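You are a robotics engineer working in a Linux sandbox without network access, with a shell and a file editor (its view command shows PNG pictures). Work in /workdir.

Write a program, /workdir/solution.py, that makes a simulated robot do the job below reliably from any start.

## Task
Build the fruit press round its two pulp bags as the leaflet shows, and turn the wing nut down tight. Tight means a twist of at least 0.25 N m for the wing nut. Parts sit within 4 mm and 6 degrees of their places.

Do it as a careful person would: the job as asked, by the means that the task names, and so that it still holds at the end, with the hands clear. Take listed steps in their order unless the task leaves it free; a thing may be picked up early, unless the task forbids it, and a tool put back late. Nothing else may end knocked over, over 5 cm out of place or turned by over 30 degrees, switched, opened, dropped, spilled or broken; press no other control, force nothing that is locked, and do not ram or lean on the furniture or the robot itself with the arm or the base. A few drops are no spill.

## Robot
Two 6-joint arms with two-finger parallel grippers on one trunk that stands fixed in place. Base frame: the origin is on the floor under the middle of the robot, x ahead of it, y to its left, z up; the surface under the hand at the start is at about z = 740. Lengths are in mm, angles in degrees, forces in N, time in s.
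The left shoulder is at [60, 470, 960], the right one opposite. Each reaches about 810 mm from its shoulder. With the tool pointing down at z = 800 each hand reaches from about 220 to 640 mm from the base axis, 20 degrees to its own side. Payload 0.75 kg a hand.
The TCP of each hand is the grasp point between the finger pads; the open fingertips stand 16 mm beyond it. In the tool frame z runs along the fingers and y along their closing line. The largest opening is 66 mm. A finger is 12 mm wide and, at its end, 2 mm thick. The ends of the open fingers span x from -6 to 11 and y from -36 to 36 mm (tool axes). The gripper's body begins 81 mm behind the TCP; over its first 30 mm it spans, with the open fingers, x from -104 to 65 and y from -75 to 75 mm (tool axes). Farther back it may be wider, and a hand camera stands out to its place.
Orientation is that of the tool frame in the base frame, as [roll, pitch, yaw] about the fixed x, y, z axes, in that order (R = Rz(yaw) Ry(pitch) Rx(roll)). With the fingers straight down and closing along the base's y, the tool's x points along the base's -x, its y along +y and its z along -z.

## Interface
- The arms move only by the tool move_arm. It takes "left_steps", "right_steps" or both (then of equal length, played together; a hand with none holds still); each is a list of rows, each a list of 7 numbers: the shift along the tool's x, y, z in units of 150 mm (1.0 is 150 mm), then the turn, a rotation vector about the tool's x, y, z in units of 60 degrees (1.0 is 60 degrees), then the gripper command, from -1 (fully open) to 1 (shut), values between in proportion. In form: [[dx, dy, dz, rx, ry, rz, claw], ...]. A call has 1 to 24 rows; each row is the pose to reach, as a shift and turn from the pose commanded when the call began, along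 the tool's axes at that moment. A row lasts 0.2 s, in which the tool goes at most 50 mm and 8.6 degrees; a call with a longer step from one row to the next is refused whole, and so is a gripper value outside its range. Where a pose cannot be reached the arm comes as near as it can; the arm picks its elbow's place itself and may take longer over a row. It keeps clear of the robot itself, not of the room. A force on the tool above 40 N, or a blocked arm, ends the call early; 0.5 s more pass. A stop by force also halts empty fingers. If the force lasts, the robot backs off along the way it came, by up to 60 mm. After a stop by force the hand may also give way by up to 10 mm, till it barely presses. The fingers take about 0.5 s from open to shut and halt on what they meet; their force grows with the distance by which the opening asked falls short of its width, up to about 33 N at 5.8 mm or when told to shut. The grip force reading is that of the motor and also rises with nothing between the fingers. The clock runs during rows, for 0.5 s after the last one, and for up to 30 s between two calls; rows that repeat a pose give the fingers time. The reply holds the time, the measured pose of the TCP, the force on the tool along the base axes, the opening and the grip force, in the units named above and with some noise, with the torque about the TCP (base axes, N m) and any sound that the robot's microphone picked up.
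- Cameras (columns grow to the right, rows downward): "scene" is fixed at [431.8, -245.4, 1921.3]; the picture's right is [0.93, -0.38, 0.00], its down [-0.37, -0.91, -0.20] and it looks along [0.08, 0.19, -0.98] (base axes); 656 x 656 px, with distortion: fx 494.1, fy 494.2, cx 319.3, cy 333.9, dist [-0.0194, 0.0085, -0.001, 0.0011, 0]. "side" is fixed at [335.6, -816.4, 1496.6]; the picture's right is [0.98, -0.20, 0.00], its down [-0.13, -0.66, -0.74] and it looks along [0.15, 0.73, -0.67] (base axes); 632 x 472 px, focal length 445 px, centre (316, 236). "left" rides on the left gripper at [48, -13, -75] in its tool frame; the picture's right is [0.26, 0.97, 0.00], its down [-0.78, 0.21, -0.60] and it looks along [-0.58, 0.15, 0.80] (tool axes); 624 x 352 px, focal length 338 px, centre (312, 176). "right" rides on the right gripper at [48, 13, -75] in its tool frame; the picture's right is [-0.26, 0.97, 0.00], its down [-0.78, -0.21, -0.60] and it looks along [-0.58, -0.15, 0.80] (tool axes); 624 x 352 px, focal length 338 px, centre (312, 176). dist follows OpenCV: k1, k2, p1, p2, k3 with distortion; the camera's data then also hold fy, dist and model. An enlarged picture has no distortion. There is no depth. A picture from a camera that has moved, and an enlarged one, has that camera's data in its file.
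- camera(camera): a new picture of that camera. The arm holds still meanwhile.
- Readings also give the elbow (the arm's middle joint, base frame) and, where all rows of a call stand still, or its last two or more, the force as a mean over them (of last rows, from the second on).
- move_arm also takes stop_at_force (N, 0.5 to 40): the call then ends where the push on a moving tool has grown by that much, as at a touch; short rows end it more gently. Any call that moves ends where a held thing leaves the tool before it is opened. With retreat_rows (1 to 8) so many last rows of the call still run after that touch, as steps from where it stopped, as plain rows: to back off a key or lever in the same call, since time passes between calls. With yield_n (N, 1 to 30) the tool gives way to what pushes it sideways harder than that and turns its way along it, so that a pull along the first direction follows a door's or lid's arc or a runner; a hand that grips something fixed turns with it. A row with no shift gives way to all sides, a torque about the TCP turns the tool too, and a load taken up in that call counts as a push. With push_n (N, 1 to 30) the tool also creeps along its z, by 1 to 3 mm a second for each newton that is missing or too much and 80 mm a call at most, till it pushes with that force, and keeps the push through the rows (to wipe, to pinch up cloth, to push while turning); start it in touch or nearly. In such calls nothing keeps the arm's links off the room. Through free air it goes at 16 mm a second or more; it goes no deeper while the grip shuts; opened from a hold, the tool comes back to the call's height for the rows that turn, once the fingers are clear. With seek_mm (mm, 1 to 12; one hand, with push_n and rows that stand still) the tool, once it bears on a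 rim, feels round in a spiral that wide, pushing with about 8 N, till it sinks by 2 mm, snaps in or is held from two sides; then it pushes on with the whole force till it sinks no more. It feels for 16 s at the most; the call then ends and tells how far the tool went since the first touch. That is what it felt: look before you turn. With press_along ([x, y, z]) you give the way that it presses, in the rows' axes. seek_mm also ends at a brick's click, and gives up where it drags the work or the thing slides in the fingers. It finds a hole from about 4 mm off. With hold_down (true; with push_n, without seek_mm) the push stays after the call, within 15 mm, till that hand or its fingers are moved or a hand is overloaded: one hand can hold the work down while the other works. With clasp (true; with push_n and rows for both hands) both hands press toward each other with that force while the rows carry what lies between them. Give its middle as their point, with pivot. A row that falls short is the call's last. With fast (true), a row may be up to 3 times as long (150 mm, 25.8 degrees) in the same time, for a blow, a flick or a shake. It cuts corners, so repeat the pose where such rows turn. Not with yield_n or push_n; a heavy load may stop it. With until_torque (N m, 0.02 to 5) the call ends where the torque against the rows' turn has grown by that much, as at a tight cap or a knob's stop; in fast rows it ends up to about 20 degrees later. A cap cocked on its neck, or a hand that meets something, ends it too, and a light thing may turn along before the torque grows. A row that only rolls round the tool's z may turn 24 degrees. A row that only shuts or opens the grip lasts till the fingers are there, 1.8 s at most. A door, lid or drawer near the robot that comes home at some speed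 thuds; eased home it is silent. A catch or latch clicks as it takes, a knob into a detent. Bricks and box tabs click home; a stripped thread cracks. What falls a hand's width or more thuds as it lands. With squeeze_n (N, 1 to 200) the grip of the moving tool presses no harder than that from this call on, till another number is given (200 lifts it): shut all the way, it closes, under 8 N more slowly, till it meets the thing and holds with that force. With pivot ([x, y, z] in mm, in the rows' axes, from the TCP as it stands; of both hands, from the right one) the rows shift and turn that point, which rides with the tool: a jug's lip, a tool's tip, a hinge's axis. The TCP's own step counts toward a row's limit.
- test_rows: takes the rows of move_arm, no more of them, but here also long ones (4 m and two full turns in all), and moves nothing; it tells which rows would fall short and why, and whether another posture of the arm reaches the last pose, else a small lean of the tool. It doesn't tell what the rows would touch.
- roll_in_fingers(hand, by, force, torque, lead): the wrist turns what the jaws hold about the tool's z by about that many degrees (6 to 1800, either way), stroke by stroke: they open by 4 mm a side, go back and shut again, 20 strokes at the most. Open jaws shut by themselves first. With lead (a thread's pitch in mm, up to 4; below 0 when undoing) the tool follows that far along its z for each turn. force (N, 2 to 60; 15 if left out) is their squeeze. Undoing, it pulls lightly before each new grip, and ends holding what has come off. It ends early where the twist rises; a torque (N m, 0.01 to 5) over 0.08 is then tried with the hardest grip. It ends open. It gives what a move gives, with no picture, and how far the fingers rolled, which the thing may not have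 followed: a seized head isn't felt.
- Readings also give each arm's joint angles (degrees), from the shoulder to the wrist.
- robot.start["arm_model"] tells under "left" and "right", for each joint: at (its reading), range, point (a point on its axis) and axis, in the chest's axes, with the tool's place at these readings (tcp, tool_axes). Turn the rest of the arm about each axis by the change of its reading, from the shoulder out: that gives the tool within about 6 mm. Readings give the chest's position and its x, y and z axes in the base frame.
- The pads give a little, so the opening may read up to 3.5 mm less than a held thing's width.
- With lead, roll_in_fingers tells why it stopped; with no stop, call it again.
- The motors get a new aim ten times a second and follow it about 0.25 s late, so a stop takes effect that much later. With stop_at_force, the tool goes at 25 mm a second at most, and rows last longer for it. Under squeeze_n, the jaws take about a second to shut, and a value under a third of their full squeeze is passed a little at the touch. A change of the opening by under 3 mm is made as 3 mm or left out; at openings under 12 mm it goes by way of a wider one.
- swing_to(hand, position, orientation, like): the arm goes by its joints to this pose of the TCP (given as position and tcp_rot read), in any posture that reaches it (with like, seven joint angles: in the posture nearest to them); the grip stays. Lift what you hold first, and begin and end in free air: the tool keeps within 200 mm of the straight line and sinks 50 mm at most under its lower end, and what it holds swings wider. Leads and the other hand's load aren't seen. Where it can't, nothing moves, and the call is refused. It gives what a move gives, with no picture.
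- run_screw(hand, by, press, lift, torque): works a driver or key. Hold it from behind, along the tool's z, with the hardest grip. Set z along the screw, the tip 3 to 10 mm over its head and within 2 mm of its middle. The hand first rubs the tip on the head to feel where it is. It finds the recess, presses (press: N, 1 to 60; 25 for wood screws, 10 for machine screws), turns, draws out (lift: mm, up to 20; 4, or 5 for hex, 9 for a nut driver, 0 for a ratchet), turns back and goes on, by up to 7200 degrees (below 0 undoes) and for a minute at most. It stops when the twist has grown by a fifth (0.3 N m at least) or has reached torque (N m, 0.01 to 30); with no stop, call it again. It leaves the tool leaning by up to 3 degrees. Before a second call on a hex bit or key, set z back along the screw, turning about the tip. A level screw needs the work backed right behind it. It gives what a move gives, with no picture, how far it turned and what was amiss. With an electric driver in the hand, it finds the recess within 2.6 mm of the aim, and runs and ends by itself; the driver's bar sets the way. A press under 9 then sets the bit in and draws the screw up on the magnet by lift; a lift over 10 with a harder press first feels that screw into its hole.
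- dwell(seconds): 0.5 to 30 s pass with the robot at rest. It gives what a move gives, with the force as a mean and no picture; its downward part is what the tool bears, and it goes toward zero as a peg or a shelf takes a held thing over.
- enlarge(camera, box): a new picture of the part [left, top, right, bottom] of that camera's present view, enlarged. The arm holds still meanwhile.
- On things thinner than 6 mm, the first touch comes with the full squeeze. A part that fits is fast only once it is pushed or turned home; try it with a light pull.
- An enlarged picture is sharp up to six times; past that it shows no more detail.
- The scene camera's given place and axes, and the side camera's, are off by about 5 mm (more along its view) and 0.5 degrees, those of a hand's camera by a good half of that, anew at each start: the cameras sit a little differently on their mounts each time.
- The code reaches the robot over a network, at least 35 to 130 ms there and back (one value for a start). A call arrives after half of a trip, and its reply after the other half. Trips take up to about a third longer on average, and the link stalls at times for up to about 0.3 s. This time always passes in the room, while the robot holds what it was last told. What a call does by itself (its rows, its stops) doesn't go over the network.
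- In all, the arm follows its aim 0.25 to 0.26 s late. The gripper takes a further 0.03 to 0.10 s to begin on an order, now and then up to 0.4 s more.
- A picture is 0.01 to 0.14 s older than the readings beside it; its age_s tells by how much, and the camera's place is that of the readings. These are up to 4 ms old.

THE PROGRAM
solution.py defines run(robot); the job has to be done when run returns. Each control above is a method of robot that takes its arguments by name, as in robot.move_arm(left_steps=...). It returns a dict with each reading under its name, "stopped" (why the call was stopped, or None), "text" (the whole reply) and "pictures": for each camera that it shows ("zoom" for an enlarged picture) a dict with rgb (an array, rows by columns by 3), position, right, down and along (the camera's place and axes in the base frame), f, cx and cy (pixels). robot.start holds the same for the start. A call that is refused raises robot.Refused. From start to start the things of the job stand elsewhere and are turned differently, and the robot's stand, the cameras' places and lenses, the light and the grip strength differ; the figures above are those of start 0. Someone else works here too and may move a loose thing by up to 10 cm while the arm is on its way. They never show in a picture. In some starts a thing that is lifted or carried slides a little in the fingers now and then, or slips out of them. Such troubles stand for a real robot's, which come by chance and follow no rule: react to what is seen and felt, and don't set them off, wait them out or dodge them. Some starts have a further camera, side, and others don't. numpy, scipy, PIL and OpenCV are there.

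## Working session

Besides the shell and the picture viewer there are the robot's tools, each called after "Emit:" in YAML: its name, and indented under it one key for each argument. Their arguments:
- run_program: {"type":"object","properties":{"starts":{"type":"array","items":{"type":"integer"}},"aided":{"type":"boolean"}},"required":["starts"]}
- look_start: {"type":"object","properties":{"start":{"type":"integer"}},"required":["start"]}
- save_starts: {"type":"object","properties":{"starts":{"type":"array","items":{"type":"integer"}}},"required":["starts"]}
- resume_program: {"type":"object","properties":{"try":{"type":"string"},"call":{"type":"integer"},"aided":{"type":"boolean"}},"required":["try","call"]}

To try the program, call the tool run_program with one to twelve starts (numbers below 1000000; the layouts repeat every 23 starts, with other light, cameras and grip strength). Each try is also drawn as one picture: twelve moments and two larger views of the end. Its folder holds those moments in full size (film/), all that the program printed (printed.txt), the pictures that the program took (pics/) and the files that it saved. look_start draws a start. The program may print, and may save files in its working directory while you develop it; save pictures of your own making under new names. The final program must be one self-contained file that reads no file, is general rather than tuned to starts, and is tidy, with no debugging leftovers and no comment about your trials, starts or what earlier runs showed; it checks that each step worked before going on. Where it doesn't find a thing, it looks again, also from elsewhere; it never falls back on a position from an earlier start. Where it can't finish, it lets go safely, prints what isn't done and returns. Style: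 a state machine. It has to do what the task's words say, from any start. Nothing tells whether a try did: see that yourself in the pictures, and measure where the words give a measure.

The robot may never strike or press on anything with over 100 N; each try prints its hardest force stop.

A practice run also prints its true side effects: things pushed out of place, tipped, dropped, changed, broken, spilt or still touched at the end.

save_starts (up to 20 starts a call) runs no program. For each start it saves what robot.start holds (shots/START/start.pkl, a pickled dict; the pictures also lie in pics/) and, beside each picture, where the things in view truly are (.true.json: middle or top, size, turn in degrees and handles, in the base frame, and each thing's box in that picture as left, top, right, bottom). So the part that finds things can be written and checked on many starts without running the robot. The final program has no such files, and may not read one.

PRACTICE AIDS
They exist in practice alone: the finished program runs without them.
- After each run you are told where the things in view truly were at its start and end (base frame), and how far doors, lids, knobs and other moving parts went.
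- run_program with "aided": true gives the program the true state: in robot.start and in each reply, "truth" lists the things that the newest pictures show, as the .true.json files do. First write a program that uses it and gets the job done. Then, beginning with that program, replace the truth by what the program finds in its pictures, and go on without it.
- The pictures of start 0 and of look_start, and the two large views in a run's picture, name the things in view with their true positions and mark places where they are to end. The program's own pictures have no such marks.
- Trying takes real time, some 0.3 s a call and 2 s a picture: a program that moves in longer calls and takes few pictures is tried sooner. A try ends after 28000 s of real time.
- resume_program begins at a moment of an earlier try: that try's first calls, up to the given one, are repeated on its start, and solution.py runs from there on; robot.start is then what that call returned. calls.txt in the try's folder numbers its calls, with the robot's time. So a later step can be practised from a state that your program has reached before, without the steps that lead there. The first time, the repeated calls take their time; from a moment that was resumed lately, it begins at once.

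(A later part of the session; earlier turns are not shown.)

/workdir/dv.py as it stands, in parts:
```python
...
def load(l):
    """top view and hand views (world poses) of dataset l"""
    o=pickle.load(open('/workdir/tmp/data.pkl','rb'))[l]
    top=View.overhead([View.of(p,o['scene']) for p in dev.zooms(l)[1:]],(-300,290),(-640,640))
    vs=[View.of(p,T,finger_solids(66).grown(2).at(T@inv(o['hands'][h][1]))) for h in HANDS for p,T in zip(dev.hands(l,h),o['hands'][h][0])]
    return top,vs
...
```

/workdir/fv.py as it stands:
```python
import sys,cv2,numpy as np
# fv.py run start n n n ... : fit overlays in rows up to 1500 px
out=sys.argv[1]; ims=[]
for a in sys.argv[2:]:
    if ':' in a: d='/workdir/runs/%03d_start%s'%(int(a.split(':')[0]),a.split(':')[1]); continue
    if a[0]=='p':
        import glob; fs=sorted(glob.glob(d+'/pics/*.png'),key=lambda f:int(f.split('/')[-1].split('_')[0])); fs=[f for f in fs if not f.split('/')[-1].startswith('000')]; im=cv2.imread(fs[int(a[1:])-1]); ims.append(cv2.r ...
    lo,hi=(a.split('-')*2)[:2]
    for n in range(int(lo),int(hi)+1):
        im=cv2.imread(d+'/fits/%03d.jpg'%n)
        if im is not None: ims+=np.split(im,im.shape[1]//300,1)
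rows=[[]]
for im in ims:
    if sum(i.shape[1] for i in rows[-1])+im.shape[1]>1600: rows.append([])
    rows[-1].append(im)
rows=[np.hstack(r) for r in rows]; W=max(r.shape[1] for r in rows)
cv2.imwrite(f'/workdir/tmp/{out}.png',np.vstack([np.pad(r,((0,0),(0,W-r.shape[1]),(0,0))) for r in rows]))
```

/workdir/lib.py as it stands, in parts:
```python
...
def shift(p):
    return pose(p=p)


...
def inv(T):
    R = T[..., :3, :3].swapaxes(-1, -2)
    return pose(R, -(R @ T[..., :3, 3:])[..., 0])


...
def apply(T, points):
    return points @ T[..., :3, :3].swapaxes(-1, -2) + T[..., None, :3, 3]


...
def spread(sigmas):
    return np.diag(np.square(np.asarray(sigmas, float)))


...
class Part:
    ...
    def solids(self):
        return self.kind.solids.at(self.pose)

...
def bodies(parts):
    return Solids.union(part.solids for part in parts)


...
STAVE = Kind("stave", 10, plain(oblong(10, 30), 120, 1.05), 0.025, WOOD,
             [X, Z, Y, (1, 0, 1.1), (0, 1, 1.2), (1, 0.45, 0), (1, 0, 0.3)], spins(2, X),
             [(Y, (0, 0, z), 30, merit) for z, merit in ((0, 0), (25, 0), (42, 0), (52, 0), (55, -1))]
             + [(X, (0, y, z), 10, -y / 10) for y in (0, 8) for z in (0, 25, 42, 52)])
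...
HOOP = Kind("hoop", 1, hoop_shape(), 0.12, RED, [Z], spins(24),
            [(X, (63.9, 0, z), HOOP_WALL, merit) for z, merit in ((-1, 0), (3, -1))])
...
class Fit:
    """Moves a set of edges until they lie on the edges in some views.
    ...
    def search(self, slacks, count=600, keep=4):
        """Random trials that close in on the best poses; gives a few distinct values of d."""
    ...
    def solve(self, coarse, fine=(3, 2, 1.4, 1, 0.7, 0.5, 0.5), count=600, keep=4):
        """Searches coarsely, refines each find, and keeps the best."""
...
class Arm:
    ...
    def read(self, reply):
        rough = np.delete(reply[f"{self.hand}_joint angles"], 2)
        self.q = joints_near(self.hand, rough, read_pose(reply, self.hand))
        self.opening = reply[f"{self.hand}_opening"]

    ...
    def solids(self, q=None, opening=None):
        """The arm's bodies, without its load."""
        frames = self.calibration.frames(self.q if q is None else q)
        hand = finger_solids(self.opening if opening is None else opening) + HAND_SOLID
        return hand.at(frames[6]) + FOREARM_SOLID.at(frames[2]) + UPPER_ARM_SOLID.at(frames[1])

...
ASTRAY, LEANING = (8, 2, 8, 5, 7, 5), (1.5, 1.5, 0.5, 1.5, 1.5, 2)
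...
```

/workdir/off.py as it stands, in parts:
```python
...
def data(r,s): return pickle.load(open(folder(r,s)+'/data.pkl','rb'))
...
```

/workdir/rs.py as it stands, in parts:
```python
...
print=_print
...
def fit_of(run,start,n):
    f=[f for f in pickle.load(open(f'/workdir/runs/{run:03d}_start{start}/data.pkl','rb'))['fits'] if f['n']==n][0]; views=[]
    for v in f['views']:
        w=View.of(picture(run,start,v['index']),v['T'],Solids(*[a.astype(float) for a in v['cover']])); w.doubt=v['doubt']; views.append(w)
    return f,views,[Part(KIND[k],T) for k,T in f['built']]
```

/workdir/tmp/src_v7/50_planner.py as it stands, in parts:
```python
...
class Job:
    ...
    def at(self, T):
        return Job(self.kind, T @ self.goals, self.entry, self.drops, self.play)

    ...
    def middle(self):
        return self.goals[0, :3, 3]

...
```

```bash
cd /workdir; cat > tmp/h3.py <<'E'
from rs import *
for run,st in ((25,100),(25,112),(25,114),(24,61),(25,108),(25,98),(25,99),(25,103),(25,104),(24,55),(24,56)):
    F=pickle.load(open(f'/workdir/runs/{run:03d}_start{st}/data.pkl','rb'))['fits']
    ns=[f['n'] for f in F if f['kind']=='hoop' and f['who']=='measure_load']
    f,views,built=fit_of(run,st,ns[0])
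    cover=HOOP.solids.at(f['pose']); out=[]
    for s in built:
        if s.kind is not STAVE: continue
        others=cover+bodies(p for p in built if p is not s)
        fit=Fit(STAVE.edges,s.pose,views,shift(s.middle),spread(LEANING),others,STAVE.core).solve((4,3,2),count=240)
        c=apply(inv(built[0].pose)@fit.pose,STAVE.corners); top=c[c[:,2]>s.middle[2]]
        out.append(f'{np.hypot(*top[:,:2].T).max():.1f}/{np.hypot(*top.mean(0)[:2])-58.3:+.1f}')
    print(st,' '.join(out))
E
timeout 400 ./py tmp/h3.py; sed -n 1,215p src/50_planner.py
```

```text
100 65.2/-0.3 65.2/-0.4 64.6/-0.6 64.9/-0.2 62.9/-2.5 65.8/+0.0 64.6/-0.8 65.3/+0.2 65.6/+0.3 65.9/+0.1
112 65.0/-0.3 65.5/-0.3 65.1/-0.0 65.4/+0.1 64.8/-0.4 64.7/-0.3 65.0/-0.2 65.4/-0.0 65.5/+0.0 65.2/-0.0
114 65.1/-0.3 65.4/-0.2 65.0/-0.3 65.0/-0.2 65.0/-0.4 64.9/-0.3 65.0/-0.1 64.8/-0.4 65.3/-0.2 65.5/+0.4
61 64.9/-0.2 65.3/-0.3 65.5/-0.0 65.1/-0.9 65.7/+0.1 64.9/-0.3 65.4/+0.3 64.7/-0.7 65.3/+0.1 65.3/-0.2
108 64.9/-0.4 64.8/-0.6 64.5/-0.7 64.4/-0.6 65.2/-0.3 65.4/+0.3 65.3/-0.2 64.9/-0.2 64.9/-0.5 65.4/-0.0
98 64.9/-0.5 65.4/+0.2 65.2/-0.1 64.9/-0.6 65.3/+0.0 65.3/+0.1 65.5/-0.1 65.0/-0.1 65.2/-0.0 65.5/-0.1
99 64.7/-0.4 65.3/-0.2 65.0/-0.1 64.8/-0.4 65.8/-0.0 65.0/-0.1 65.7/-0.0 65.3/-0.3 64.7/-0.4 64.6/-0.5
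103 64.7/-0.4 64.9/-0.5 64.9/-0.7 64.9/-0.5 64.7/-1.0 65.2/+0.1 65.0/-0.2 65.1/-0.0 64.8/-0.3 64.9/-0.5
104 64.8/-0.6 65.5/+0.0 65.6/-0.0 65.1/+0.0 64.8/-0.7 64.7/-0.5 66.1/+0.6 65.2/-0.0 65.6/+0.3 65.3/+0.1
55 64.3/-0.8 64.7/-0.4 65.3/+0.1 65.4/+0.1 64.4/-0.8 65.3/+0.2 64.5/-0.8 65.3/+0.2 65.3/+0.2 65.4/+0.1
56 66.0/+0.4 65.3/+0.1 65.7/-0.1 64.7/-0.4 64.5/-0.6 64.8/-0.3 64.8/-0.3 65.3/+0.0 65.2/-0.0 65.6/+0.3


# ---------------------------------------------------------------- planning moves

# How far each finger stands off a part before taking it from the bench or the other hand, and after letting it go.
STAND_OFF, RECEIVING, LET_GO = 5.0, 8.0, 2.5
# What it costs if the other hand, or the same one, has to take a part anew.
PASSING, RETAKING = 5.0, 11.0
# Changes of the joints that raise the hand, and that draw it in toward the shoulder.
LIFT, FOLD = np.array([[0, -1.0, 0, 0, 0, 0], [0, -0.9, 1.6, 0, -0.7, 0]])


def comfort(q):
    """Zero for an easy posture, less near a straight elbow or wrist or a joint's end, -inf for none."""
    elbow, wrist = q[..., 2], np.abs(q[..., 4])
    spare = np.minimum(q - LOWEST, HIGHEST - q).min(-1)
    strain = np.maximum(45 - elbow, 0) / 7 + np.maximum(30 - wrist, 0) / 5 + np.maximum(15 - spare, 0) / 5
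    return np.where((spare > 5) & (wrist > 12), -strain, -np.inf)


def postures(arm, tools):
    """The joint angles along short tool paths (path, stop) in both wrist postures, and each path's comfort."""
    q = arm.calibration.joints(tools)
    return q, np.where((np.abs(np.diff(q, axis=1)) > 50).any((1, 3)), -np.inf, comfort(q).min(1))


def hand_room(tools, openings, obstacles, most=5.0):
    """How far a gripper is from the obstacles; its fingertips may brush the ground."""
    points = hand_points(tools, openings)
    ground = GROUND.gap(points, HAND_BALLS[:, 3], most).min(-1)
    return np.minimum(obstacles.gap(points, HAND_BALLS[:, 3], most).min(-1), 4 + 2 * ground)


def appraise(arm, tools, openings, obstacles):
    """A score for each short tool path (path, stop), with the joint angles at its first stop."""
    q, ease = postures(arm, tools)
    ease = ease - 0.002 * np.abs(np.nan_to_num(q[:, 0] - arm.q)).max(-1)
    openings, room = np.broadcast_to(openings, tools.shape[:2]), np.where(np.isfinite(ease).any(1), 5.0, 0.0)
    for stop in range(tools.shape[1]):
        live = room > 0
        room[live] = np.minimum(room[live], hand_room(tools[live, stop], openings[live, stop], obstacles))
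    return np.where(room > 0, ease.max(1) + room, -np.inf), q[np.arange(len(q)), 0, ease.argmax(1)]


def ranked(scores, most):
    """The indices of the best finite scores."""
    order = np.argsort(-scores)[:most]
    return order[np.isfinite(scores[order])]


class Way:
    """A way out of a tight spot: two shifts from it, and the joint angles at the spot and after each shift."""

    def __init__(self, shifts, q, score):
        self.shifts, self.q, self.score = shifts, q, score

    def outward(self, tool):
        return shift(self.shifts) @ tool


def way_out(arm, tool, q, opening, obstacles, liked, load=None, fit=lambda shifts: True):
    """The roomiest Way from a tool pose whose shifts are fit, in one of the liked directions if they are free;
    None if there is none."""
    posture, obstacles = int(q[4] < 0), obstacles + GROUND
    points, radii = hand_points(tool, opening), HAND_BALLS[:, 3]
    if load:
        points = np.vstack([points, apply(tool @ load.pose, load.kind.dots)])
        radii = np.append(radii, np.zeros(len(load.kind.dots)))
    sunk = np.minimum(obstacles.gap(points, radii, 0), 0)
    first_choice = [[35 * way, 70 * way] for way in unit(liked)]
    others = [[50 * way, 115 * way] for way in unit([*liked, *(AROUND[::2] + 3 * Z)])]
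    others += [[35 * way, 70 * way] for way in unit([*(AROUND + 0.3 * Z), *(AROUND + 1.3 * Z)])]
    others += [[far * way + 2 * Z, (far + 10) * way + 56 * Z] for far in (28, 65) for way in AROUND]
    for shifts in (np.array(first_choice), np.array(others)):
        first, last = shifts[:, :1], shifts[:, 1:]
        stops = np.hstack([first * [[0.15], [0.4], [0.7], [1]], first + (last - first) * [[0.3], [0.65], [1]]])
        angles, ease = postures(arm, shift(np.hstack([0 * first, stops])) @ tool)
        live = np.nonzero(np.isfinite(ease[:, posture]))[0]
        for stop in (1, 3):
            live = live[(obstacles.gap(points + stops[live, stop, None], radii, 0) - sunk).min(-1) > -1]
        gaps = (obstacles.gap(points + stops[live][:, :, None], radii, 25) - sunk).min(-1)
        wanted = 1 + 0.3 * np.linalg.norm(stops[live], axis=2)
        scores = 4 * (np.minimum(gaps / wanted, 1).mean(1) - 1) + 0.3 * ease[live, posture] - 0.2 * live / len(shifts)
        for i in ranked(np.where((gaps.min(1) > -1) & (gaps[:, -1] > 12), scores, -np.inf), 10):
            if fit(shifts[live[i]]):
                return Way(shifts[live[i]], angles[live[i], [0, 4, 7], posture], scores[i])
    return None


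def passable(arm, corners, obstacles):
    """Whether the arm stays clear between postures; near the ends it may be as close as it is there."""
    q = np.vstack([np.linspace(a, b, int(np.abs(b - a).max() / 3) + 2) for a, b in zip(corners, corners[1:])])
    room = arm.room(q, obstacles)
    along = np.append(0, np.cumsum(np.abs(np.diff(q, axis=0)) @ [8, 8, 6, 2, 3, 1]))
    needed = [end - 2 + 0.08 * np.maximum(far - 150, 0) for end, far in ((room[0], along), (room[-1], along[-1] - along))]
    return ((room >= np.minimum(26, np.minimum(*needed))).all() and ((q > LOWEST) & (q < HIGHEST)).all()
            and outreach(q).min() >= min(65, outreach(q[0]), outreach(q[-1])))


def clearings(arm, q, obstacles):
    """Postures near q, with more room, that the arm reaches without coming closer to anything."""
    steps = np.random.default_rng(0).normal(size=(90, 6)) * [7, 6, 9, 9, 9, 9] + 9 * LIFT
    room = arm.room(q + steps[:, None] * np.linspace(0, 1, 6)[:, None], obstacles, 60)
    return q + steps[ranked(np.where(room.min(1) > np.minimum(room[:, 0] - 2, 26), room.mean(1), -np.inf), 4)]


def hazard(arm, corners):
    """What is at stake if the load falls between postures: the more, the longer it is high up or off the mat."""
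    q = np.vstack([np.linspace(a, b, 8) for a, b in zip(corners, corners[1:])])
    places = (arm.calibration.tool(q) @ arm.load.pose)[:, :3, 3]
    harm = places[:, 2] - MAT + 3 * (MAT_COLUMN.distance(places, 300) + 40).clip(0)
    return harm[1:] @ np.linalg.norm(np.diff(places, axis=0), axis=1)


def route(arm, goal, obstacles):
    """Postures through which the arm can swing to the readings goal; None if none are found."""
    start, middle, random = arm.q, (arm.q + goal) / 2, np.random.default_rng(0)
    simple = [[], *([q + up * LIFT] for up in (8, 16, 28) for q in (start, goal, middle)),
              *([start + a * LIFT, goal + b * LIFT] for a, b in ((8, 8), (16, 16), (6, 20), (20, 6), (28, 28)))]
    if arm.load:
        simple += [[q + up * LIFT + near * FOLD, *last] for q in (start, middle) for up in (0, 7, 14) for near in (12, 25)
                   for last in ([], [goal + 7 * LIFT])]
        simple.sort(key=lambda vias: hazard(arm, [start, *vias, goal]))

    def detours():
        yield from simple
        ends = list(itertools.product(clearings(arm, start, obstacles), clearings(arm, goal, obstacles)))
        yield from ends
        for scatter in (0, 1, 1, 1):
            yield from ([a, middle + 25 * LIFT + scatter * random.normal(size=6) * [18, 12, 18, 25, 25, 25], b] for a, b in ends)

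    return next(([*vias, goal] for vias in detours()
                 if all(abs(q[4]) > 12 for q in vias) and passable(arm, [start, *vias, goal], obstacles)), None)


def viewpoint(arm, eyes, target, worth, obstacles, upright=0.0):
    """The readings for the best place of the arm's camera to look at a target. worth rates the eyes;
    upright is the merit of a picture in which tall things show between the fingers."""
    along = unit(target - eyes)
    right = unit(np.cross(along, Z + 0.01 * X))
    cameras = pose(np.stack([right, np.cross(along, right), along], -1), eyes)
    rolls = np.arange(0, 360, 20)
    q = arm.calibration.joints(cameras[:, None] @ turn(Z, rolls) @ inv(arm.calibration.mount))
    scores = comfort(q) - 0.01 * np.abs(np.nan_to_num(q - arm.q)).max(-1) - 2 * (q[..., 2] < 36)
    scores += upright * np.abs(heading(rolls)[:, :1])
    for eye, usable in enumerate(np.isfinite(scores).any((1, 2))):
        scores[eye] += worth(eyes[eye]) if usable else 0
    best = q.reshape(-1, 6)[ranked(scores.ravel(), 400)]
    for some in np.array_split(best, 10):
        for q in some[arm.room(some, obstacles + GROUND) > 24]:
            return q
    return None


# ---------------------------------------------------------------- planning grasps

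class Grasps:
    """The tool's poses in a part's frame that take hold of it: poses[twin, grasp], with widths and merits."""

    def __init__(self, kind):
        def frame(axis, middle):
            across = unit(np.cross(axis, np.roll(axis, 1)))
            return pose(np.column_stack([across, axis, np.cross(across, axis)]), middle)

        rows = [(frame(axis, middle) @ turn(Y, lean) @ turn(Z, flip) @ shift(-PAD - shallow * Z), width, merit - shallow / 2)
                for axis, middle, width, merit in kind.pinches
                for lean in range(0, 360, kind.lean) for flip in (0, 180) for shallow in (0, 3)]
        poses, widths, merits = map(np.array, zip(*rows))
        key = np.einsum("tgij,ij->tg", kind.twins[:, None] @ poses, np.sqrt(np.arange(2, 18)).reshape(4, 4)).min(0)
        keep = np.isin(np.arange(len(key)), np.unique(key.round(4), return_index=True)[1])
        keep &= kind.solids.gap(hand_points(poses, widths + 2 * STAND_OFF), HAND_BALLS[:, 3], 1).min(1) > 0
        keep &= kind.solids.distance(hand_points(poses, widths), 1).min(1) > -1.5
        self.poses, self.widths, self.merits = kind.twins[:, None] @ poses[keep], widths[keep], merits[keep]

    @staticmethod
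    @functools.cache
    def of(kind):
        return Grasps(kind)


class Job:
    """A place for a part: any of some goals. entry: how high above it the part is still free. drops: the
    heights above it at which the part may be let go, with their merits. play: how far off it may be aimed."""

    def __init__(self, kind, goals, entry, drops, play):
        self.kind, self.goals, self.entry, self.drops, self.play = kind, goals.reshape(-1, 4, 4), entry, drops, play

    def at(self, T):
        return Job(self.kind, T @ self.goals, self.entry, self.drops, self.play)

    @property
    def middle(self):
        return self.goals[0, :3, 3]

    @property
    def poised(self):
        return self.entry + 4

    def appraise(self, arm, tools, widths, drop, obstacles):
        """Scores and joint angles for the tool poses that hold the part at a goal, letting go at the height drop."""
        heights = [drop, self.poised, (drop + self.poised) / 2][:2 + (self.poised - drop > 40)]
        openings = np.reshape(widths, (-1, 1)) + 2 * LET_GO * (np.arange(len(heights)) == 0)
        return appraise(arm, shift(np.outer(heights, Z)) @ tools[:, None], openings, obstacles)

    def values(self, arm, obstacles):
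        """How good each of the kind's grasps is for this job."""
        grasps = Grasps.of(self.kind)
        tools = (self.goals[:, None, None] @ grasps.poses).reshape(-1, 4, 4)
        widths, values = np.resize(grasps.widths, len(tools)), np.full(len(tools), -np.inf)
        for drop, merit in self.drops:
            left = values < merit + 3
            values[left] = np.maximum(values[left], self.appraise(arm, tools[left], widths[left], drop, obstacles)[0] + merit)
        return values.reshape(-1, len(grasps.widths)).max(0) + grasps.merits
```

```bash
cd /workdir; sed -n 215,424p src/50_planner.py; W=200 ./lg 25 100 1316 1336 | grep -v -E "cam |pan q"
```

```text
class Taking:
    """How an arm takes a part: the tool in the part's frame as it comes (approach) and once the jaws have
    squared the part (grasp), the opening before and the width after, and the way in. taker is the arm
    that is to take the part anew before it goes into the press, if any."""

    def __init__(self, arm, part, approach, grasp, opening, width, q, score, taker=None):
        self.arm, self.part, self.approach, self.grasp = arm, part, approach, grasp
        self.opening, self.width, self.q, self.score, self.taker = opening, width, q, score, taker
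        self.way = None

    @property
    def tool(self):
        return self.part.pose @ self.approach

    def find_way(self, obstacles):
        """Plans a way in on which the hand's camera has the part in view."""
        def in_view(shifts):
            return min(self.arm.sight(tool, self.opening, self.part, obstacles) for tool in shift(shifts) @ self.tool) >= 10

        self.way = way_out(self.arm, self.tool, self.q, self.opening, obstacles + self.part.solids, backward(self.tool),
                           fit=in_view)
        return self.way is not None


class Putting:
    """How an arm sets a part down: the goal, the height of letting go, and the ways in and out."""

    def __init__(self, goal, drop, way_in, way_back, score):
        self.goal, self.drop, self.way_in, self.way_back, self.score = goal, drop, way_in, way_back, score
        self.sweep = [*way_in.q, *way_back.q]


def pointing(azimuths, pitch, flip):
    """Tool orientations that point inward from some azimuths, pitched down, with the closing line level."""
    return turn(Z, azimuths) @ turn(Y, -90 - pitch) @ turn(Z, flip)


def backward(tool):
    """The directions in which open fingers best come and go; the first keeps the work in the camera's view."""
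    return [0.35 * tool[:3, 0] - tool[:3, 2], -tool[:3, 2], Z]


def plan_putting(arm, load, width, job, obstacles):
    """The best Putting for a load as it is held; None if there is none."""
    goals, options = (job.goals[:, None] @ load.kind.twins).reshape(-1, 4, 4), []
    for drop, merit in job.drops:
        scores, q = job.appraise(arm, goals @ inv(load.pose), width, drop, obstacles)
        options += [(scores[i] + merit, goals[i], drop, q[i]) for i in ranked(scores, 3)]
    for score, goal, drop, q in sorted(options, key=lambda option: -option[0])[:5]:
        low, high = shift([drop * Z, job.poised * Z]) @ goal @ inv(load.pose)
        way_in = way_out(arm, high, q, width, obstacles, [Z], load)
        way_back = way_in and way_out(arm, low, q, width + 2 * LET_GO, obstacles + load.kind.solids.at(goal), backward(low))
        if way_back:
            return Putting(goal, drop, way_in, way_back, score + way_in.score)
    return None


def laying(arm, kind, rest, obstacles):
    """A Job that lays a part on any free spot of the mat, as in the pose rest."""
    spots = np.array(list(itertools.product(range(-170, 70, 45), SIDE[arm.hand] * np.arange(150, 400, 45), [0])))
    goals = (shift(spots)[:, None] @ turn(Z, np.arange(0, 360, 30)) @ rest).reshape(-1, 4, 4)
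    points = apply(goals, kind.outline)
    room = np.where(GROUND.distance(points * [1, 1, 0] + (MAT - 1) * Z, 1).max(1) < 0, obstacles.distance(points).min(1), 0)
    return Job(kind, goals[np.argsort(-room)[:max(12, min(120, (room > 25).sum()))]], 8, [(0, 0), (4, -2), (8, -6)], 3.0)


def over_mat(arm, ys, zs):
    """Spots between the robot and the press from which a part would fall onto the mat; ys are from the robot's middle."""
    trunk = apply(arm.calibration.base, 330 * X[None])[0]
    return np.array(list(itertools.product(max(trunk[0], -185) + np.array([0, 45]), trunk[1] + np.array(ys), zs)))


def plan_passing(giver, load, width, taker, values, obstacles):
    """Where a giver holds its load for the taker (readings), and the taker's Taking; None if there is no way."""
    grasps = Grasps.of(load.kind)
    twin, index = np.nonzero(np.broadcast_to(values > values.max() - 6, grasps.poses.shape[:2]))
    tools, openings = load.pose @ grasps.poses[twin, index], grasps.widths[index] + 2 * RECEIVING
    hand, room = finger_solids(width + 2 * STAND_OFF) + HAND_SOLID, np.full(len(tools), 8.0)
    for back, away in ((0, 0), (25, 0), (0, 25), (60, 0), (0, 60)):
        live = room > 2
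        points = hand_points(shift(away * Z) @ tools[live] @ shift(-back * Z), openings[live])
        room[live] = np.minimum(room[live], hand.gap(points, HAND_BALLS[:, 3], 8).min(1))
    worth = np.where(room > 2, values[index] + 0.6 * room - 2 * tools[:, 2, 2], -np.inf)

    spots = over_mat(giver, (-70, 0, 70), (920, 1000))
    turns = (turn(Z, -SIDE[giver.hand] * np.arange(-20, 141, 20))[:, None, None]
             @ turn(Y, np.arange(60, 181, 20))[:, None] @ turn(Z, np.arange(0, 360, 30))).reshape(-1, 4, 4)
    holds = shift(np.resize(spots, (len(turns) + 1, 3))[np.random.default_rng(0).permutation(len(turns))]) @ turns
    holds = holds @ shift(-load.middle)
    q_giver, ease = postures(giver, holds[:, None] @ shift([0 * Z, -60 * Z]))
    ease = ease - 0.006 * np.abs(np.nan_to_num(q_giver[:, 0] - giver.q)).max(-1)
    good = ranked(ease.max(1), len(holds))
    good = good[(hand_room(holds[good], width, obstacles, 25) > 24)
                & (obstacles.distance(apply(holds[good] @ load.pose, load.kind.outline), 30).min(1) > 25)]
    holds, q_giver, ease = holds[good], q_giver[good, 0, ease[good].argmax(1)], ease[good].max(1)

    for i in ranked(worth, 40)[::4]:
        scores, q_taker = appraise(taker, holds[:, None] @ tools[i] @ shift([0 * Z, -60 * Z]), openings[i], obstacles.grown(15))
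        scores = scores + ease - 0.002 * holds[:, 2, 3]
        for k in ranked(scores, 3):
            grasp = grasps.poses[twin[i], index[i]]
            taking = Taking(taker, Part(load.kind, holds[k] @ load.pose), grasp, grasp, openings[i],
                            grasps.widths[index[i]], q_taker[k], values[index[i]])
            if taking.find_way(obstacles + giver.solids(q_giver[k], width)):
                return q_giver[k], taking
    return None


def plan_lending(giver, load, width, taker, values, obstacles):
    """A passing after which the giver can take the part back with a grasp of good value; None if there is none."""
    passing = plan_passing(giver, load, width, taker, Grasps.of(load.kind).merits, obstacles)
    lent = passing and Part(load.kind, inv(passing[1].grasp))
    return passing if passing and plan_passing(taker, lent, passing[1].width, giver, values, obstacles) else None


def plan_showing(arm, obstacles):
    """Two tool poses in free air in which the scene camera sees a load from the side, and the readings at the first."""
    spots = over_mat(arm, SIDE[arm.hand] * np.array([20, 120]), (1040, 1090))
    turns = turn(Z, -SIDE[arm.hand] * np.arange(0, 91, 30))[:, None, None] @ turn(Y, 100) @ turn(
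        Z, np.array([(90, 40), (90, 140), (-90, -40), (-90, -140)]))
    paths = (shift(spots)[:, None, None, None] @ turns).reshape(-1, 2, 4, 4)
    scores, q = appraise(arm, paths, arm.opening, obstacles)
    scores = scores + obstacles.distance(paths[:, 0, :3, 3], 130) / 10
    if not np.isfinite(scores.max()):
        raise Trouble(f"the {arm.hand} arm has no room to show what it holds")
    return paths[scores.argmax()], q[scores.argmax()]


def fallen(part):
    """Whether a part is a bag that lies on its flat or its round side, where it is too wide for the jaws."""
    return part.kind is BAG and abs(part.pose[2, 2]) < 0.4 and abs(part.pose[2, 0]) > 0.75


def pinned(part, obstacles):
    """Whether something lies on a part or stands over it."""
    points = apply(part.pose, part.kind.dots)
    sunk = np.minimum(obstacles.distance(points, 0), 0)
    return (obstacles.distance(points + 9 * Z, 0) - sunk).min() < -2


def pick_options(arm, part, obstacles, yaw, lean, stand_off):
    """For each grasp of a part, the best way to come at it: score, tool pose, twin, opening and joint angles.

    The hand comes turned about the vertical by yaw, and leaning toward its shoulder by lean.
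    """
    grasps, skew = Grasps.of(part.kind), np.hypot(yaw, lean)
    tools = part.pose @ grasps.poses
    if skew:
        outward = part.middle - arm.shoulder
        pinches = tools @ shift(PAD)
        pinches[..., :3, :3] = rot(lean * unit(np.cross(outward, Z))) @ rot(yaw * Z) @ pinches[..., :3, :3]
        tools, obstacles = pinches @ shift(-PAD), obstacles + part.solids
    openings = np.minimum(grasps.widths + 2 * stand_off + 0.5 * skew, FULL_OPENING)
    scores, q = appraise(arm, tools.reshape(-1, 1, 4, 4) @ shift([0 * Z, -25 * Z]),
                         np.tile(openings, len(tools))[:, None], obstacles)
    scores = scores.reshape(tools.shape[:2])
    best = scores.argmax(0), np.arange(len(openings))
    return (scores[best] - 0.12 * abs(yaw) - 0.2 * abs(lean), tools[best], grasps.poses[best],
            openings, q.reshape(tools.shape[:2] + (6,))[best])


SQUARE = [(0, 0, STAND_OFF)]
ASKEW = [(0, 0, 3)] + [(yaw, lean, 3) for yaw in (0, -13, 13, -26, 26) for lean in (0, 12, 24, -12, -24) if yaw or lean]


def likeness(tools, others):
    """How many of the other tool poses are much like each of the tools."""
    return sum((np.linalg.norm(tools[..., :3, 3] - T[:3, 3], axis=-1) < 20) & (np.abs(tools[..., :3, 1] @ T[:3, 1]) > 0.9)
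               & (tools[..., :3, 2] @ T[:3, 2] > 0.95) for T in others)


def plan_picking(arms, parts, job, values, surroundings, failures, styles):
    """The best Taking of one of the parts that lets the job be done, if need be by way of the other hand
    or by taking the part anew with the same one.

    values[arm] rates the grasps for the job; surroundings(part) gives the obstacles without that part;
    failures are tool poses that did not work. Parts beside the press go first, while they can be got at.
    """
    grasps, options, best = Grasps.of(job.kind), [], max(value.max() for value in values.values())
    for part, (arm, other), style in itertools.product(parts, (arms, arms[::-1]), styles):
        if np.linalg.norm(part.middle - arm.shoulder) > 830 or fallen(part):
            continue
        obstacles = surroundings(part)
        scores, tools, squared, openings, q = pick_options(arm, part, obstacles, *style)
        beside = np.hypot(*part.middle[:2]) < 200 and part.middle[0] > -60
        scores = scores + 12 * min(part.quality, 0.62) - 10 * pinned(part, obstacles) - 7 * likeness(tools, failures) + 6 * beside
        for taker, total in ((None, scores + values[arm]),
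                             (other, scores + grasps.merits + values[other].max() - PASSING),
                             (arm, scores + grasps.merits + best - RETAKING)):
            options += [Taking(arm, part, inv(part.pose) @ tools[i], squared[i], openings[i], grasps.widths[i], q[i],
                               total[i], taker) for i in ranked(total, 18)[::3]]
    for taking in sorted(options, key=lambda taking: -taking.score)[:40]:
        arm, taker, obstacles = taking.arm, taking.taker, surroundings(taking.part)
        load = Part(job.kind, inv(taking.grasp))
        then = laying(arm, job.kind, job.kind.rests[0], obstacles) if taker is arm else job
        if (taking.find_way(obstacles)
                and way_out(arm, taking.tool, taking.q, taking.width, obstacles, [Z], Part(job.kind, inv(taking.approach)))
                and (plan_passing(arm, load, taking.width, taker, values[taker], obstacles) if taker not in (None, arm)
                     else plan_putting(arm, load, taking.width, then, obstacles))):
            return taking
    return None


def plan_taking(*task):
    """A square Taking if there is a good one, else the better of that and a skewed one."""
    square = plan_picking(*task, SQUARE)
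    if square and square.score > 3:
        return square
    return max(filter(None, (square, plan_picking(*task, ASKEW))), key=lambda taking: taking.score, default=None)
1624s c1316 fit177 look_in_hand board q0.86 views [444,445] d [2.4 0.3 -1.6 -1.1 1.2 -0 ] at [5.9 -368 840.3]
1624s c1316 CARRY board 
1624s c1316 HAND_OVER board pass take board[-138 -64 920] left w42 pad[-0 18 5] dir[0.12,-0.74,-0.66] q[45 19 102 57 30 -83] way[-10 64 26] then None score -2.0 skew 0
1628s c1317 swing r [39 33 90 79 51 66] 2 err [0.7 0.3 -0.5 0 -0.6 0.4]
1629s c1318 glide r 3mm miss [-1.6 2.3 1.1] F [7 7 -4] open 42.0
1629s c1320 fit178 look_in_hand board q0.89 views [446,447] d [0.3 0.3 -0.3 -0.5 -1.4 -1 ] at [-140.1 -62.6 920.5]
1630s c1321 jaws l 58 -> 58.5 force 0.0
1632s c1322 swing l [39 8 112 58 35 -87] 2 err [0.1 -0.3 -0.5 -0.4 0.6 0.6]
1633s c1323 glide l 4mm miss [0.7 -0.9 2.1] F [6 -4 -2] open 58.5
1633s c1324 fit179 close_in board q0.79 views [448] d [-0.2 0.3 -0.2 0 1.5 0.9] at [-140.3 -62.3 920.3]
1635s c1325 glide l 35mm miss [0.9 1 -1.3] F [-2 3 1] open 58.5
1635s c1326 fit180 close_in board q0.79 views [448,449] d [-1.2 2.3 0.6 0.5 2.5 0.5] at [-141.3 -60.3 921.1]
1636s c1327 glide l 6mm miss [-0.3 1 3 ] F [1 -2 -4] open 58.5
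1637s c1328 glide l 5mm miss [-0.5 -0.6 -1.8] F [-2 2 2] open 58.5
1639s c1329 glide l 35mm miss [-4 -0.5 -3.6] F [-4 6 0] open 58.5
1640s c1330 glide l 7mm miss [-0.2 0.7 2.8] F [2 -1 -3] open 58.5
1642s c1331 jaws l 0 -> 39.3 force 28.9
1643s c1332 STOPPED move_arm stopped in row 1 (left hand): the held thing left the tool; the commanded pose is now the measured one [([-0.05,-0.12,0.17],[-3.5,2.4,-0.1]),([0.0,0.03,0.06],[2.5,0.7,0.0]
1644s c1333 jaws r 53 -> 53.0 force 0.1
1646s c1334 glide r 82mm miss [1.7 -0.6 12.5] F [1 2 -5] open 53.0
1647s c1335 glide l 3mm miss [0.7 2.1 -1.9] F [2 -2 3] open 0.0
1647s c1335 PRINT HAND_OVER: the board has left the left hand
1647s c1335 RECOVER board 
1648s c1336 SURVEY board 
```

```bash
cd /workdir; python fv.py a 25:98 139-141 25:108 145-147 25:100 178-180 199-201
```

```text
(no output)
```

View /workdir/tmp/a.png

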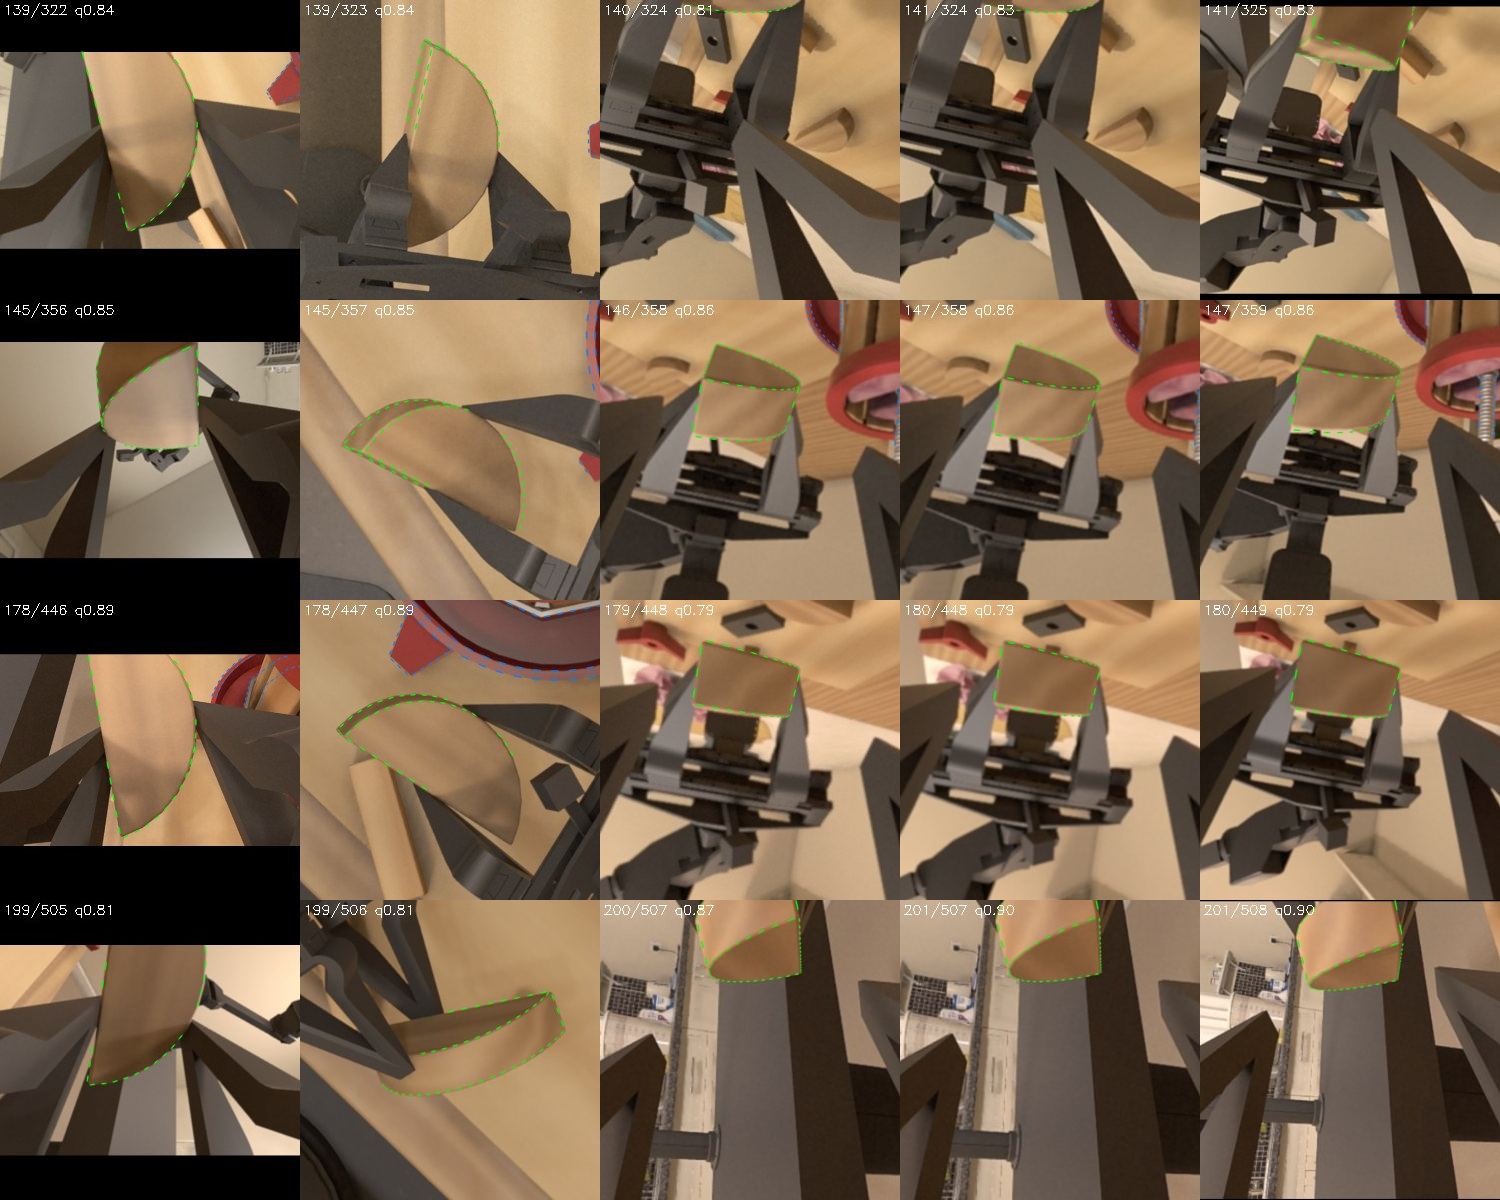

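```bash
cd /workdir; cat > tmp/h4.py <<'E'
import glob,re,sys
kind=sys.argv[1]
for d in sorted(glob.glob('runs/02[0-9]_*')):
    try: L=open(d+'/log.txt').read().split('\n')
    except: continue
    L=[re.sub(r'\[ +','[',re.sub(' +',' ',l)).replace('. ',' ').replace('.]',']') for l in L]
    for i,l in enumerate(L):
        if f' HAND_OVER {kind}' in l:
            m=re.search(r'(left|right) (w\d+ pad\[.*?\]) dir(\[.*?\])',l)
            prev=[re.search(r'w\d+ pad\[.*?\]',x).group(0) for x in L[:i] if (f' PICK {kind} take' in x or f' HAND_OVER {kind}' in x)]
            out=[];seen=False
            for x in L[i+1:i+60]:
                if re.search(r'jaws . 0 ->',x): out.append(re.search(r'-> (.*)',x).group(1).replace(' force ','/')); seen=True
                elif seen and 'STOPPED' in x: out.append('LOST'); break
                elif seen and 'look_in_hand' in x: out.append(re.search(r'd (\[.*?\])',x).group(1)); break
                elif seen and re.search(r'glide .*open',x) and len(out)<3: out.append(re.search(r'open (.*)',x).group(1))
                elif 'RECOVER' in x: out.append('rec'); break
            if m: print(d[6:8],d[14:],'|',prev[-1] if prev else '','|',m.group(1)[0],m.group(2),m.group(3).replace(' ',''),*out)
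E
python tmp/h4.py board
```

```text
24 47 | w43 pad[0 0 0] | l w41 pad[-1 22 5] [0.04,-0.97,-0.25] 40.0/21.0 53.1 39.7 [0.1 0 -0.4 1.4 -0.5 0.3]
24 47 | w43 pad[0 0 4] | l w42 pad[-0 18 -5] [0.22,-0.92,-0.32] 40.6/20.9 54.7 40.3 [-0.2 -1 1 -0.8 0.7 -2.5]
24 56 | w43 pad[0 0 0] | l w41 pad[-1 19 4] [0.01,-0.96,-0.28] 39.8/24.9 53.0 39.7 [-1.4 0.9 -0.2 0.8 -0.1 0.8]
24 56 | w42 pad[-0 -16 7] | l w42 pad[-0 15 -4] [0.96,-0.27,0.01] 41.4/25.3 52.2 41.0 [0.7 -0.2 1.1 -0.5 1 -2.7]
24 72 | w43 pad[0 0 4] | l w42 pad[-0 -16 -7] [0.39,-0.87,0.31] 40.6/32.3 53.0 40.3 [-0.1 -1.3 0.7 -1.2 -1.2 2.6]
24 72 | w43 pad[0 0 4] | l w42 pad[-0 17 -6] [0.18,-0.96,-0.2] 41.2/33.0 53.0 40.6 [0.5 -1 -0.5 -1.9 -0.4 -1.9]
25 100 | w43 pad[0 0 0] | l w42 pad[-0 18 5] [0.12,-0.74,-0.66] 39.3/28.9 LOST
25 100 | w43 pad[0 0 4] | l w42 pad[-0 -16 -7] [-0.42,-0.9,0.11] 39.8/28.6 53.0 39.7 [2.7 -0.2 0.3 -1 0 0.1]
25 100 | w43 pad[0 0 4] | l w42 pad[-0 16 -7] [0.13,-0.61,-0.78] 40.9/29.0 53.0 40.5 [-2.1 0.4 -1.4 1.5 -0.2 -1.6]
25 100 | w42 pad[-0 16 -7] | r w42 pad[-0 -18 5] [-0.42,0.89,-0.15] 40.9/29.0 LOST
25 104 | w43 pad[0 0 4] | l w42 pad[-0 18 5] [-0.39,-0.64,-0.66] 39.7/33.3 53.0 39.7 [-1.4 0.9 0.4 1.6 0.5 0.9]
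25 108 | w43 pad[0 0 4] | l w41 pad[-1 19 4] [0.32,-0.57,-0.76] 39.4/29.7 LOST
25 112 | w43 pad[0 0 4] | l w41 pad[-1 -21 -6] [0.93,-0.13,-0.34] 40.0/29.6 52.9 39.9 [-0.8 -0.2 0.2 0.3 -0.6 0.8]
25 114 | w43 pad[0 0 0] | l w41 pad[-1 19 4] [0.11,-0.99,-0.06] 39.5/31.9 53.5 39.5 [-3 1.1 1.2 0.8 -0.1 0.5]
25 114 | w42 pad[-0 -18 5] | l w42 pad[-0 17 -6] [0.35,-0.89,0.3] 40.6/32.0 51.8 40.3 [-1.3 0.1 0.9 -1 -0.2 -1.4]
25 98 | w43 pad[0 0 0] | l w42 pad[-0 18 5] [-0.38,-0.65,-0.66] 39.6/33.0 LOST
25 98 | w43 pad[0 0 4] | l w42 pad[-0 -18 -5] [-0.67,-0.55,-0.5] 40.3/32.9 53.3 40.0 [0.3 0.8 -0.6 1.8 -1.1 0.4]
```

```bash
cd /workdir; for k in bag stave block plate nut sleeve; do echo $k $(python tmp/h4.py $k | wc -l) lost $(python tmp/h4.py $k | grep -c LOST); done; python tmp/h4.py bag | cut -c1-150 | tail -22; grep -l "held thing left" runs/02[2-5]_*/log.txt | while read f; do echo $f $(grep -E "PRINT.*(left the)" $f | sed -E 's/.*PRINT ([A-Z_]*): the ([a-z]*).*/\1:\2/' | tr '\n' ' '); done
```

```text
bag 20 lost 0
stave 114 lost 0
block 4 lost 0
plate 4 lost 0
nut 0 lost 0
sleeve 23 lost 0
20 16 | w39 pad[0 0 31] | l w37 pad[-1 -19 -20] [-0.23,-0.97,-0.06] 37.4/26.1 54.9 37.4 [0.8 -0.7 -0.2 -0.5 0 -0.4]
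24 47 | w39 pad[-0 -10 31] | l w37 pad[-1 19 31] [-0.58,-0.56,-0.6] rec
24 47 | w37 pad[-1 19 31] | l w37 pad[-1 19 31] [-0.58,-0.56,-0.6] rec
24 47 | w39 pad[0 0 31] | l w37 pad[-1 -19 -31] [-0.1,-0.84,-0.53] 37.1/21.0 50.2 37.1 [-0.5 -0.7 0.6 0.2 1.3 1.5]
24 47 | w39 pad[0 -0 -31] | l w37 pad[-1 -19 31] [0.05,-0.86,-0.51] 38.1/20.5 49.9 38.1 [0.1 -0.9 -0.3 0.1 -2.1 0.6]
24 48 | w39 pad[0 0 20] | l w38 pad[-0 -15 -31] [0.63,-0.77,-0.1] 38.1/33.1 49.9 38.1 [1.7 0.3 -2.5 1 -2.3 -0 ]
24 56 | w39 pad[0 0 31] | l w37 pad[-1 -19 -31] [0.01,-0.96,-0.27] 37.6/25.2 50.0 37.6 [2.3 0.1 -2.5 1.5 -0.8 2 ]
24 60 | w39 pad[0 0 31] | l w38 pad[-0 -15 -31] [-0.01,-1.0,-0.01] 37.8/30.4 49.9 37.8 [0.1 -0.5 -0.5 -0.2 0.2 -0.7]
24 72 | w39 pad[0 -0 0] | l w37 pad[-1 -19 -31] [0.26,-0.93,0.27] 37.5/33.2 49.9 37.5 [-1.1 -0.2 -0.6 -0.7 0.2 -0.4]
24 72 | w39 pad[0 -3 32] | l w38 pad[-0 15 -31] [-0.32,-0.91,0.26] rec
24 72 | w38 pad[-0 15 -31] | l w38 pad[-0 15 -31] [-0.34,-0.92,0.17] rec
25 100 | w39 pad[0 0 20] | l w37 pad[-1 -19 -31] [0.19,-0.98,-0.05] 35.5/28.7 50.0 34.5 [-2.7 1 4.9 0.8 0.7 1.4]
25 100 | w39 pad[0 0 0] | l w37 pad[-1 19 -31] [0.17,-0.99,0.02] 37.5/29.0 50.0 37.5 [1.7 -0.4 0.5 0.1 0.1 0.9]
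25 103 | w39 pad[0 0 20] | l w37 pad[-1 -19 -31] [0.16,-0.93,-0.32] 36.2/33.1 49.8 35.8 [-2.6 0.5 2.2 0.4 3.8 0.1]
25 112 | w39 pad[0 0 31] | l w37 pad[-1 -19 -31] [0.02,-0.99,-0.13] 36.6/30.5 49.9 36.6 [-1.7 -0.6 2.7 -0.4 -1.3 2 ]
25 112 | w39 pad[0 0 31] | l w37 pad[-1 19 -31] [-0.48,-0.75,-0.45] 37.6/30.6 49.9 37.6 [1.3 -1.1 -1 -1.3 -2.8 0.7]
25 114 | w39 pad[0 -0 -20] | l w38 pad[-0 -18 -32] [0.35,-0.93,-0.11] 37.0/32.0 49.8 37.0 [-1.1 1 -2 2.6 2 1.5]
25 114 | w39 pad[0 0 31] | l w37 pad[-1 19 -31] [0.19,-0.98,-0.0] 37.8/32.3 50.1 37.8 [2.4 0.4 -1.4 -1.3 -2 -0.1]
25 98 | w39 pad[0 0 20] | l w37 pad[-1 -19 -31] [-0.15,-0.97,-0.18] 37.4/32.8 50.0 37.4 [0.8 1 -2.6 0.9 -1.8 -1 ]
25 98 | w39 pad[0 0 0] | l w37 pad[-1 19 -31] [0.03,-0.98,-0.19] 38.9/33.2 50.0 38.9 [2.8 0.6 -0.3 0.6 -2.4 1 ]
runs/024_start55/log.txt PICK:left PICK:left
runs/024_start60/log.txt PICK:right PUT:right
runs/024_start61/log.txt PUT:right PICK:right
runs/024_start72/log.txt PUT:left PICK:right
runs/024_start73/log.txt PICK:left
runs/025_start100/log.txt HAND_OVER:board HAND_OVER:board
runs/025_start108/log.txt HAND_OVER:board
runs/025_start111/log.txt RECOVER:left PICK:left
runs/025_start112/log.txt PICK:right
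runs/025_start98/log.txt PICK:left HAND_OVER:board
runs/025_start99/log.txt HAND_OVER:left PICK:left PUT:right
```

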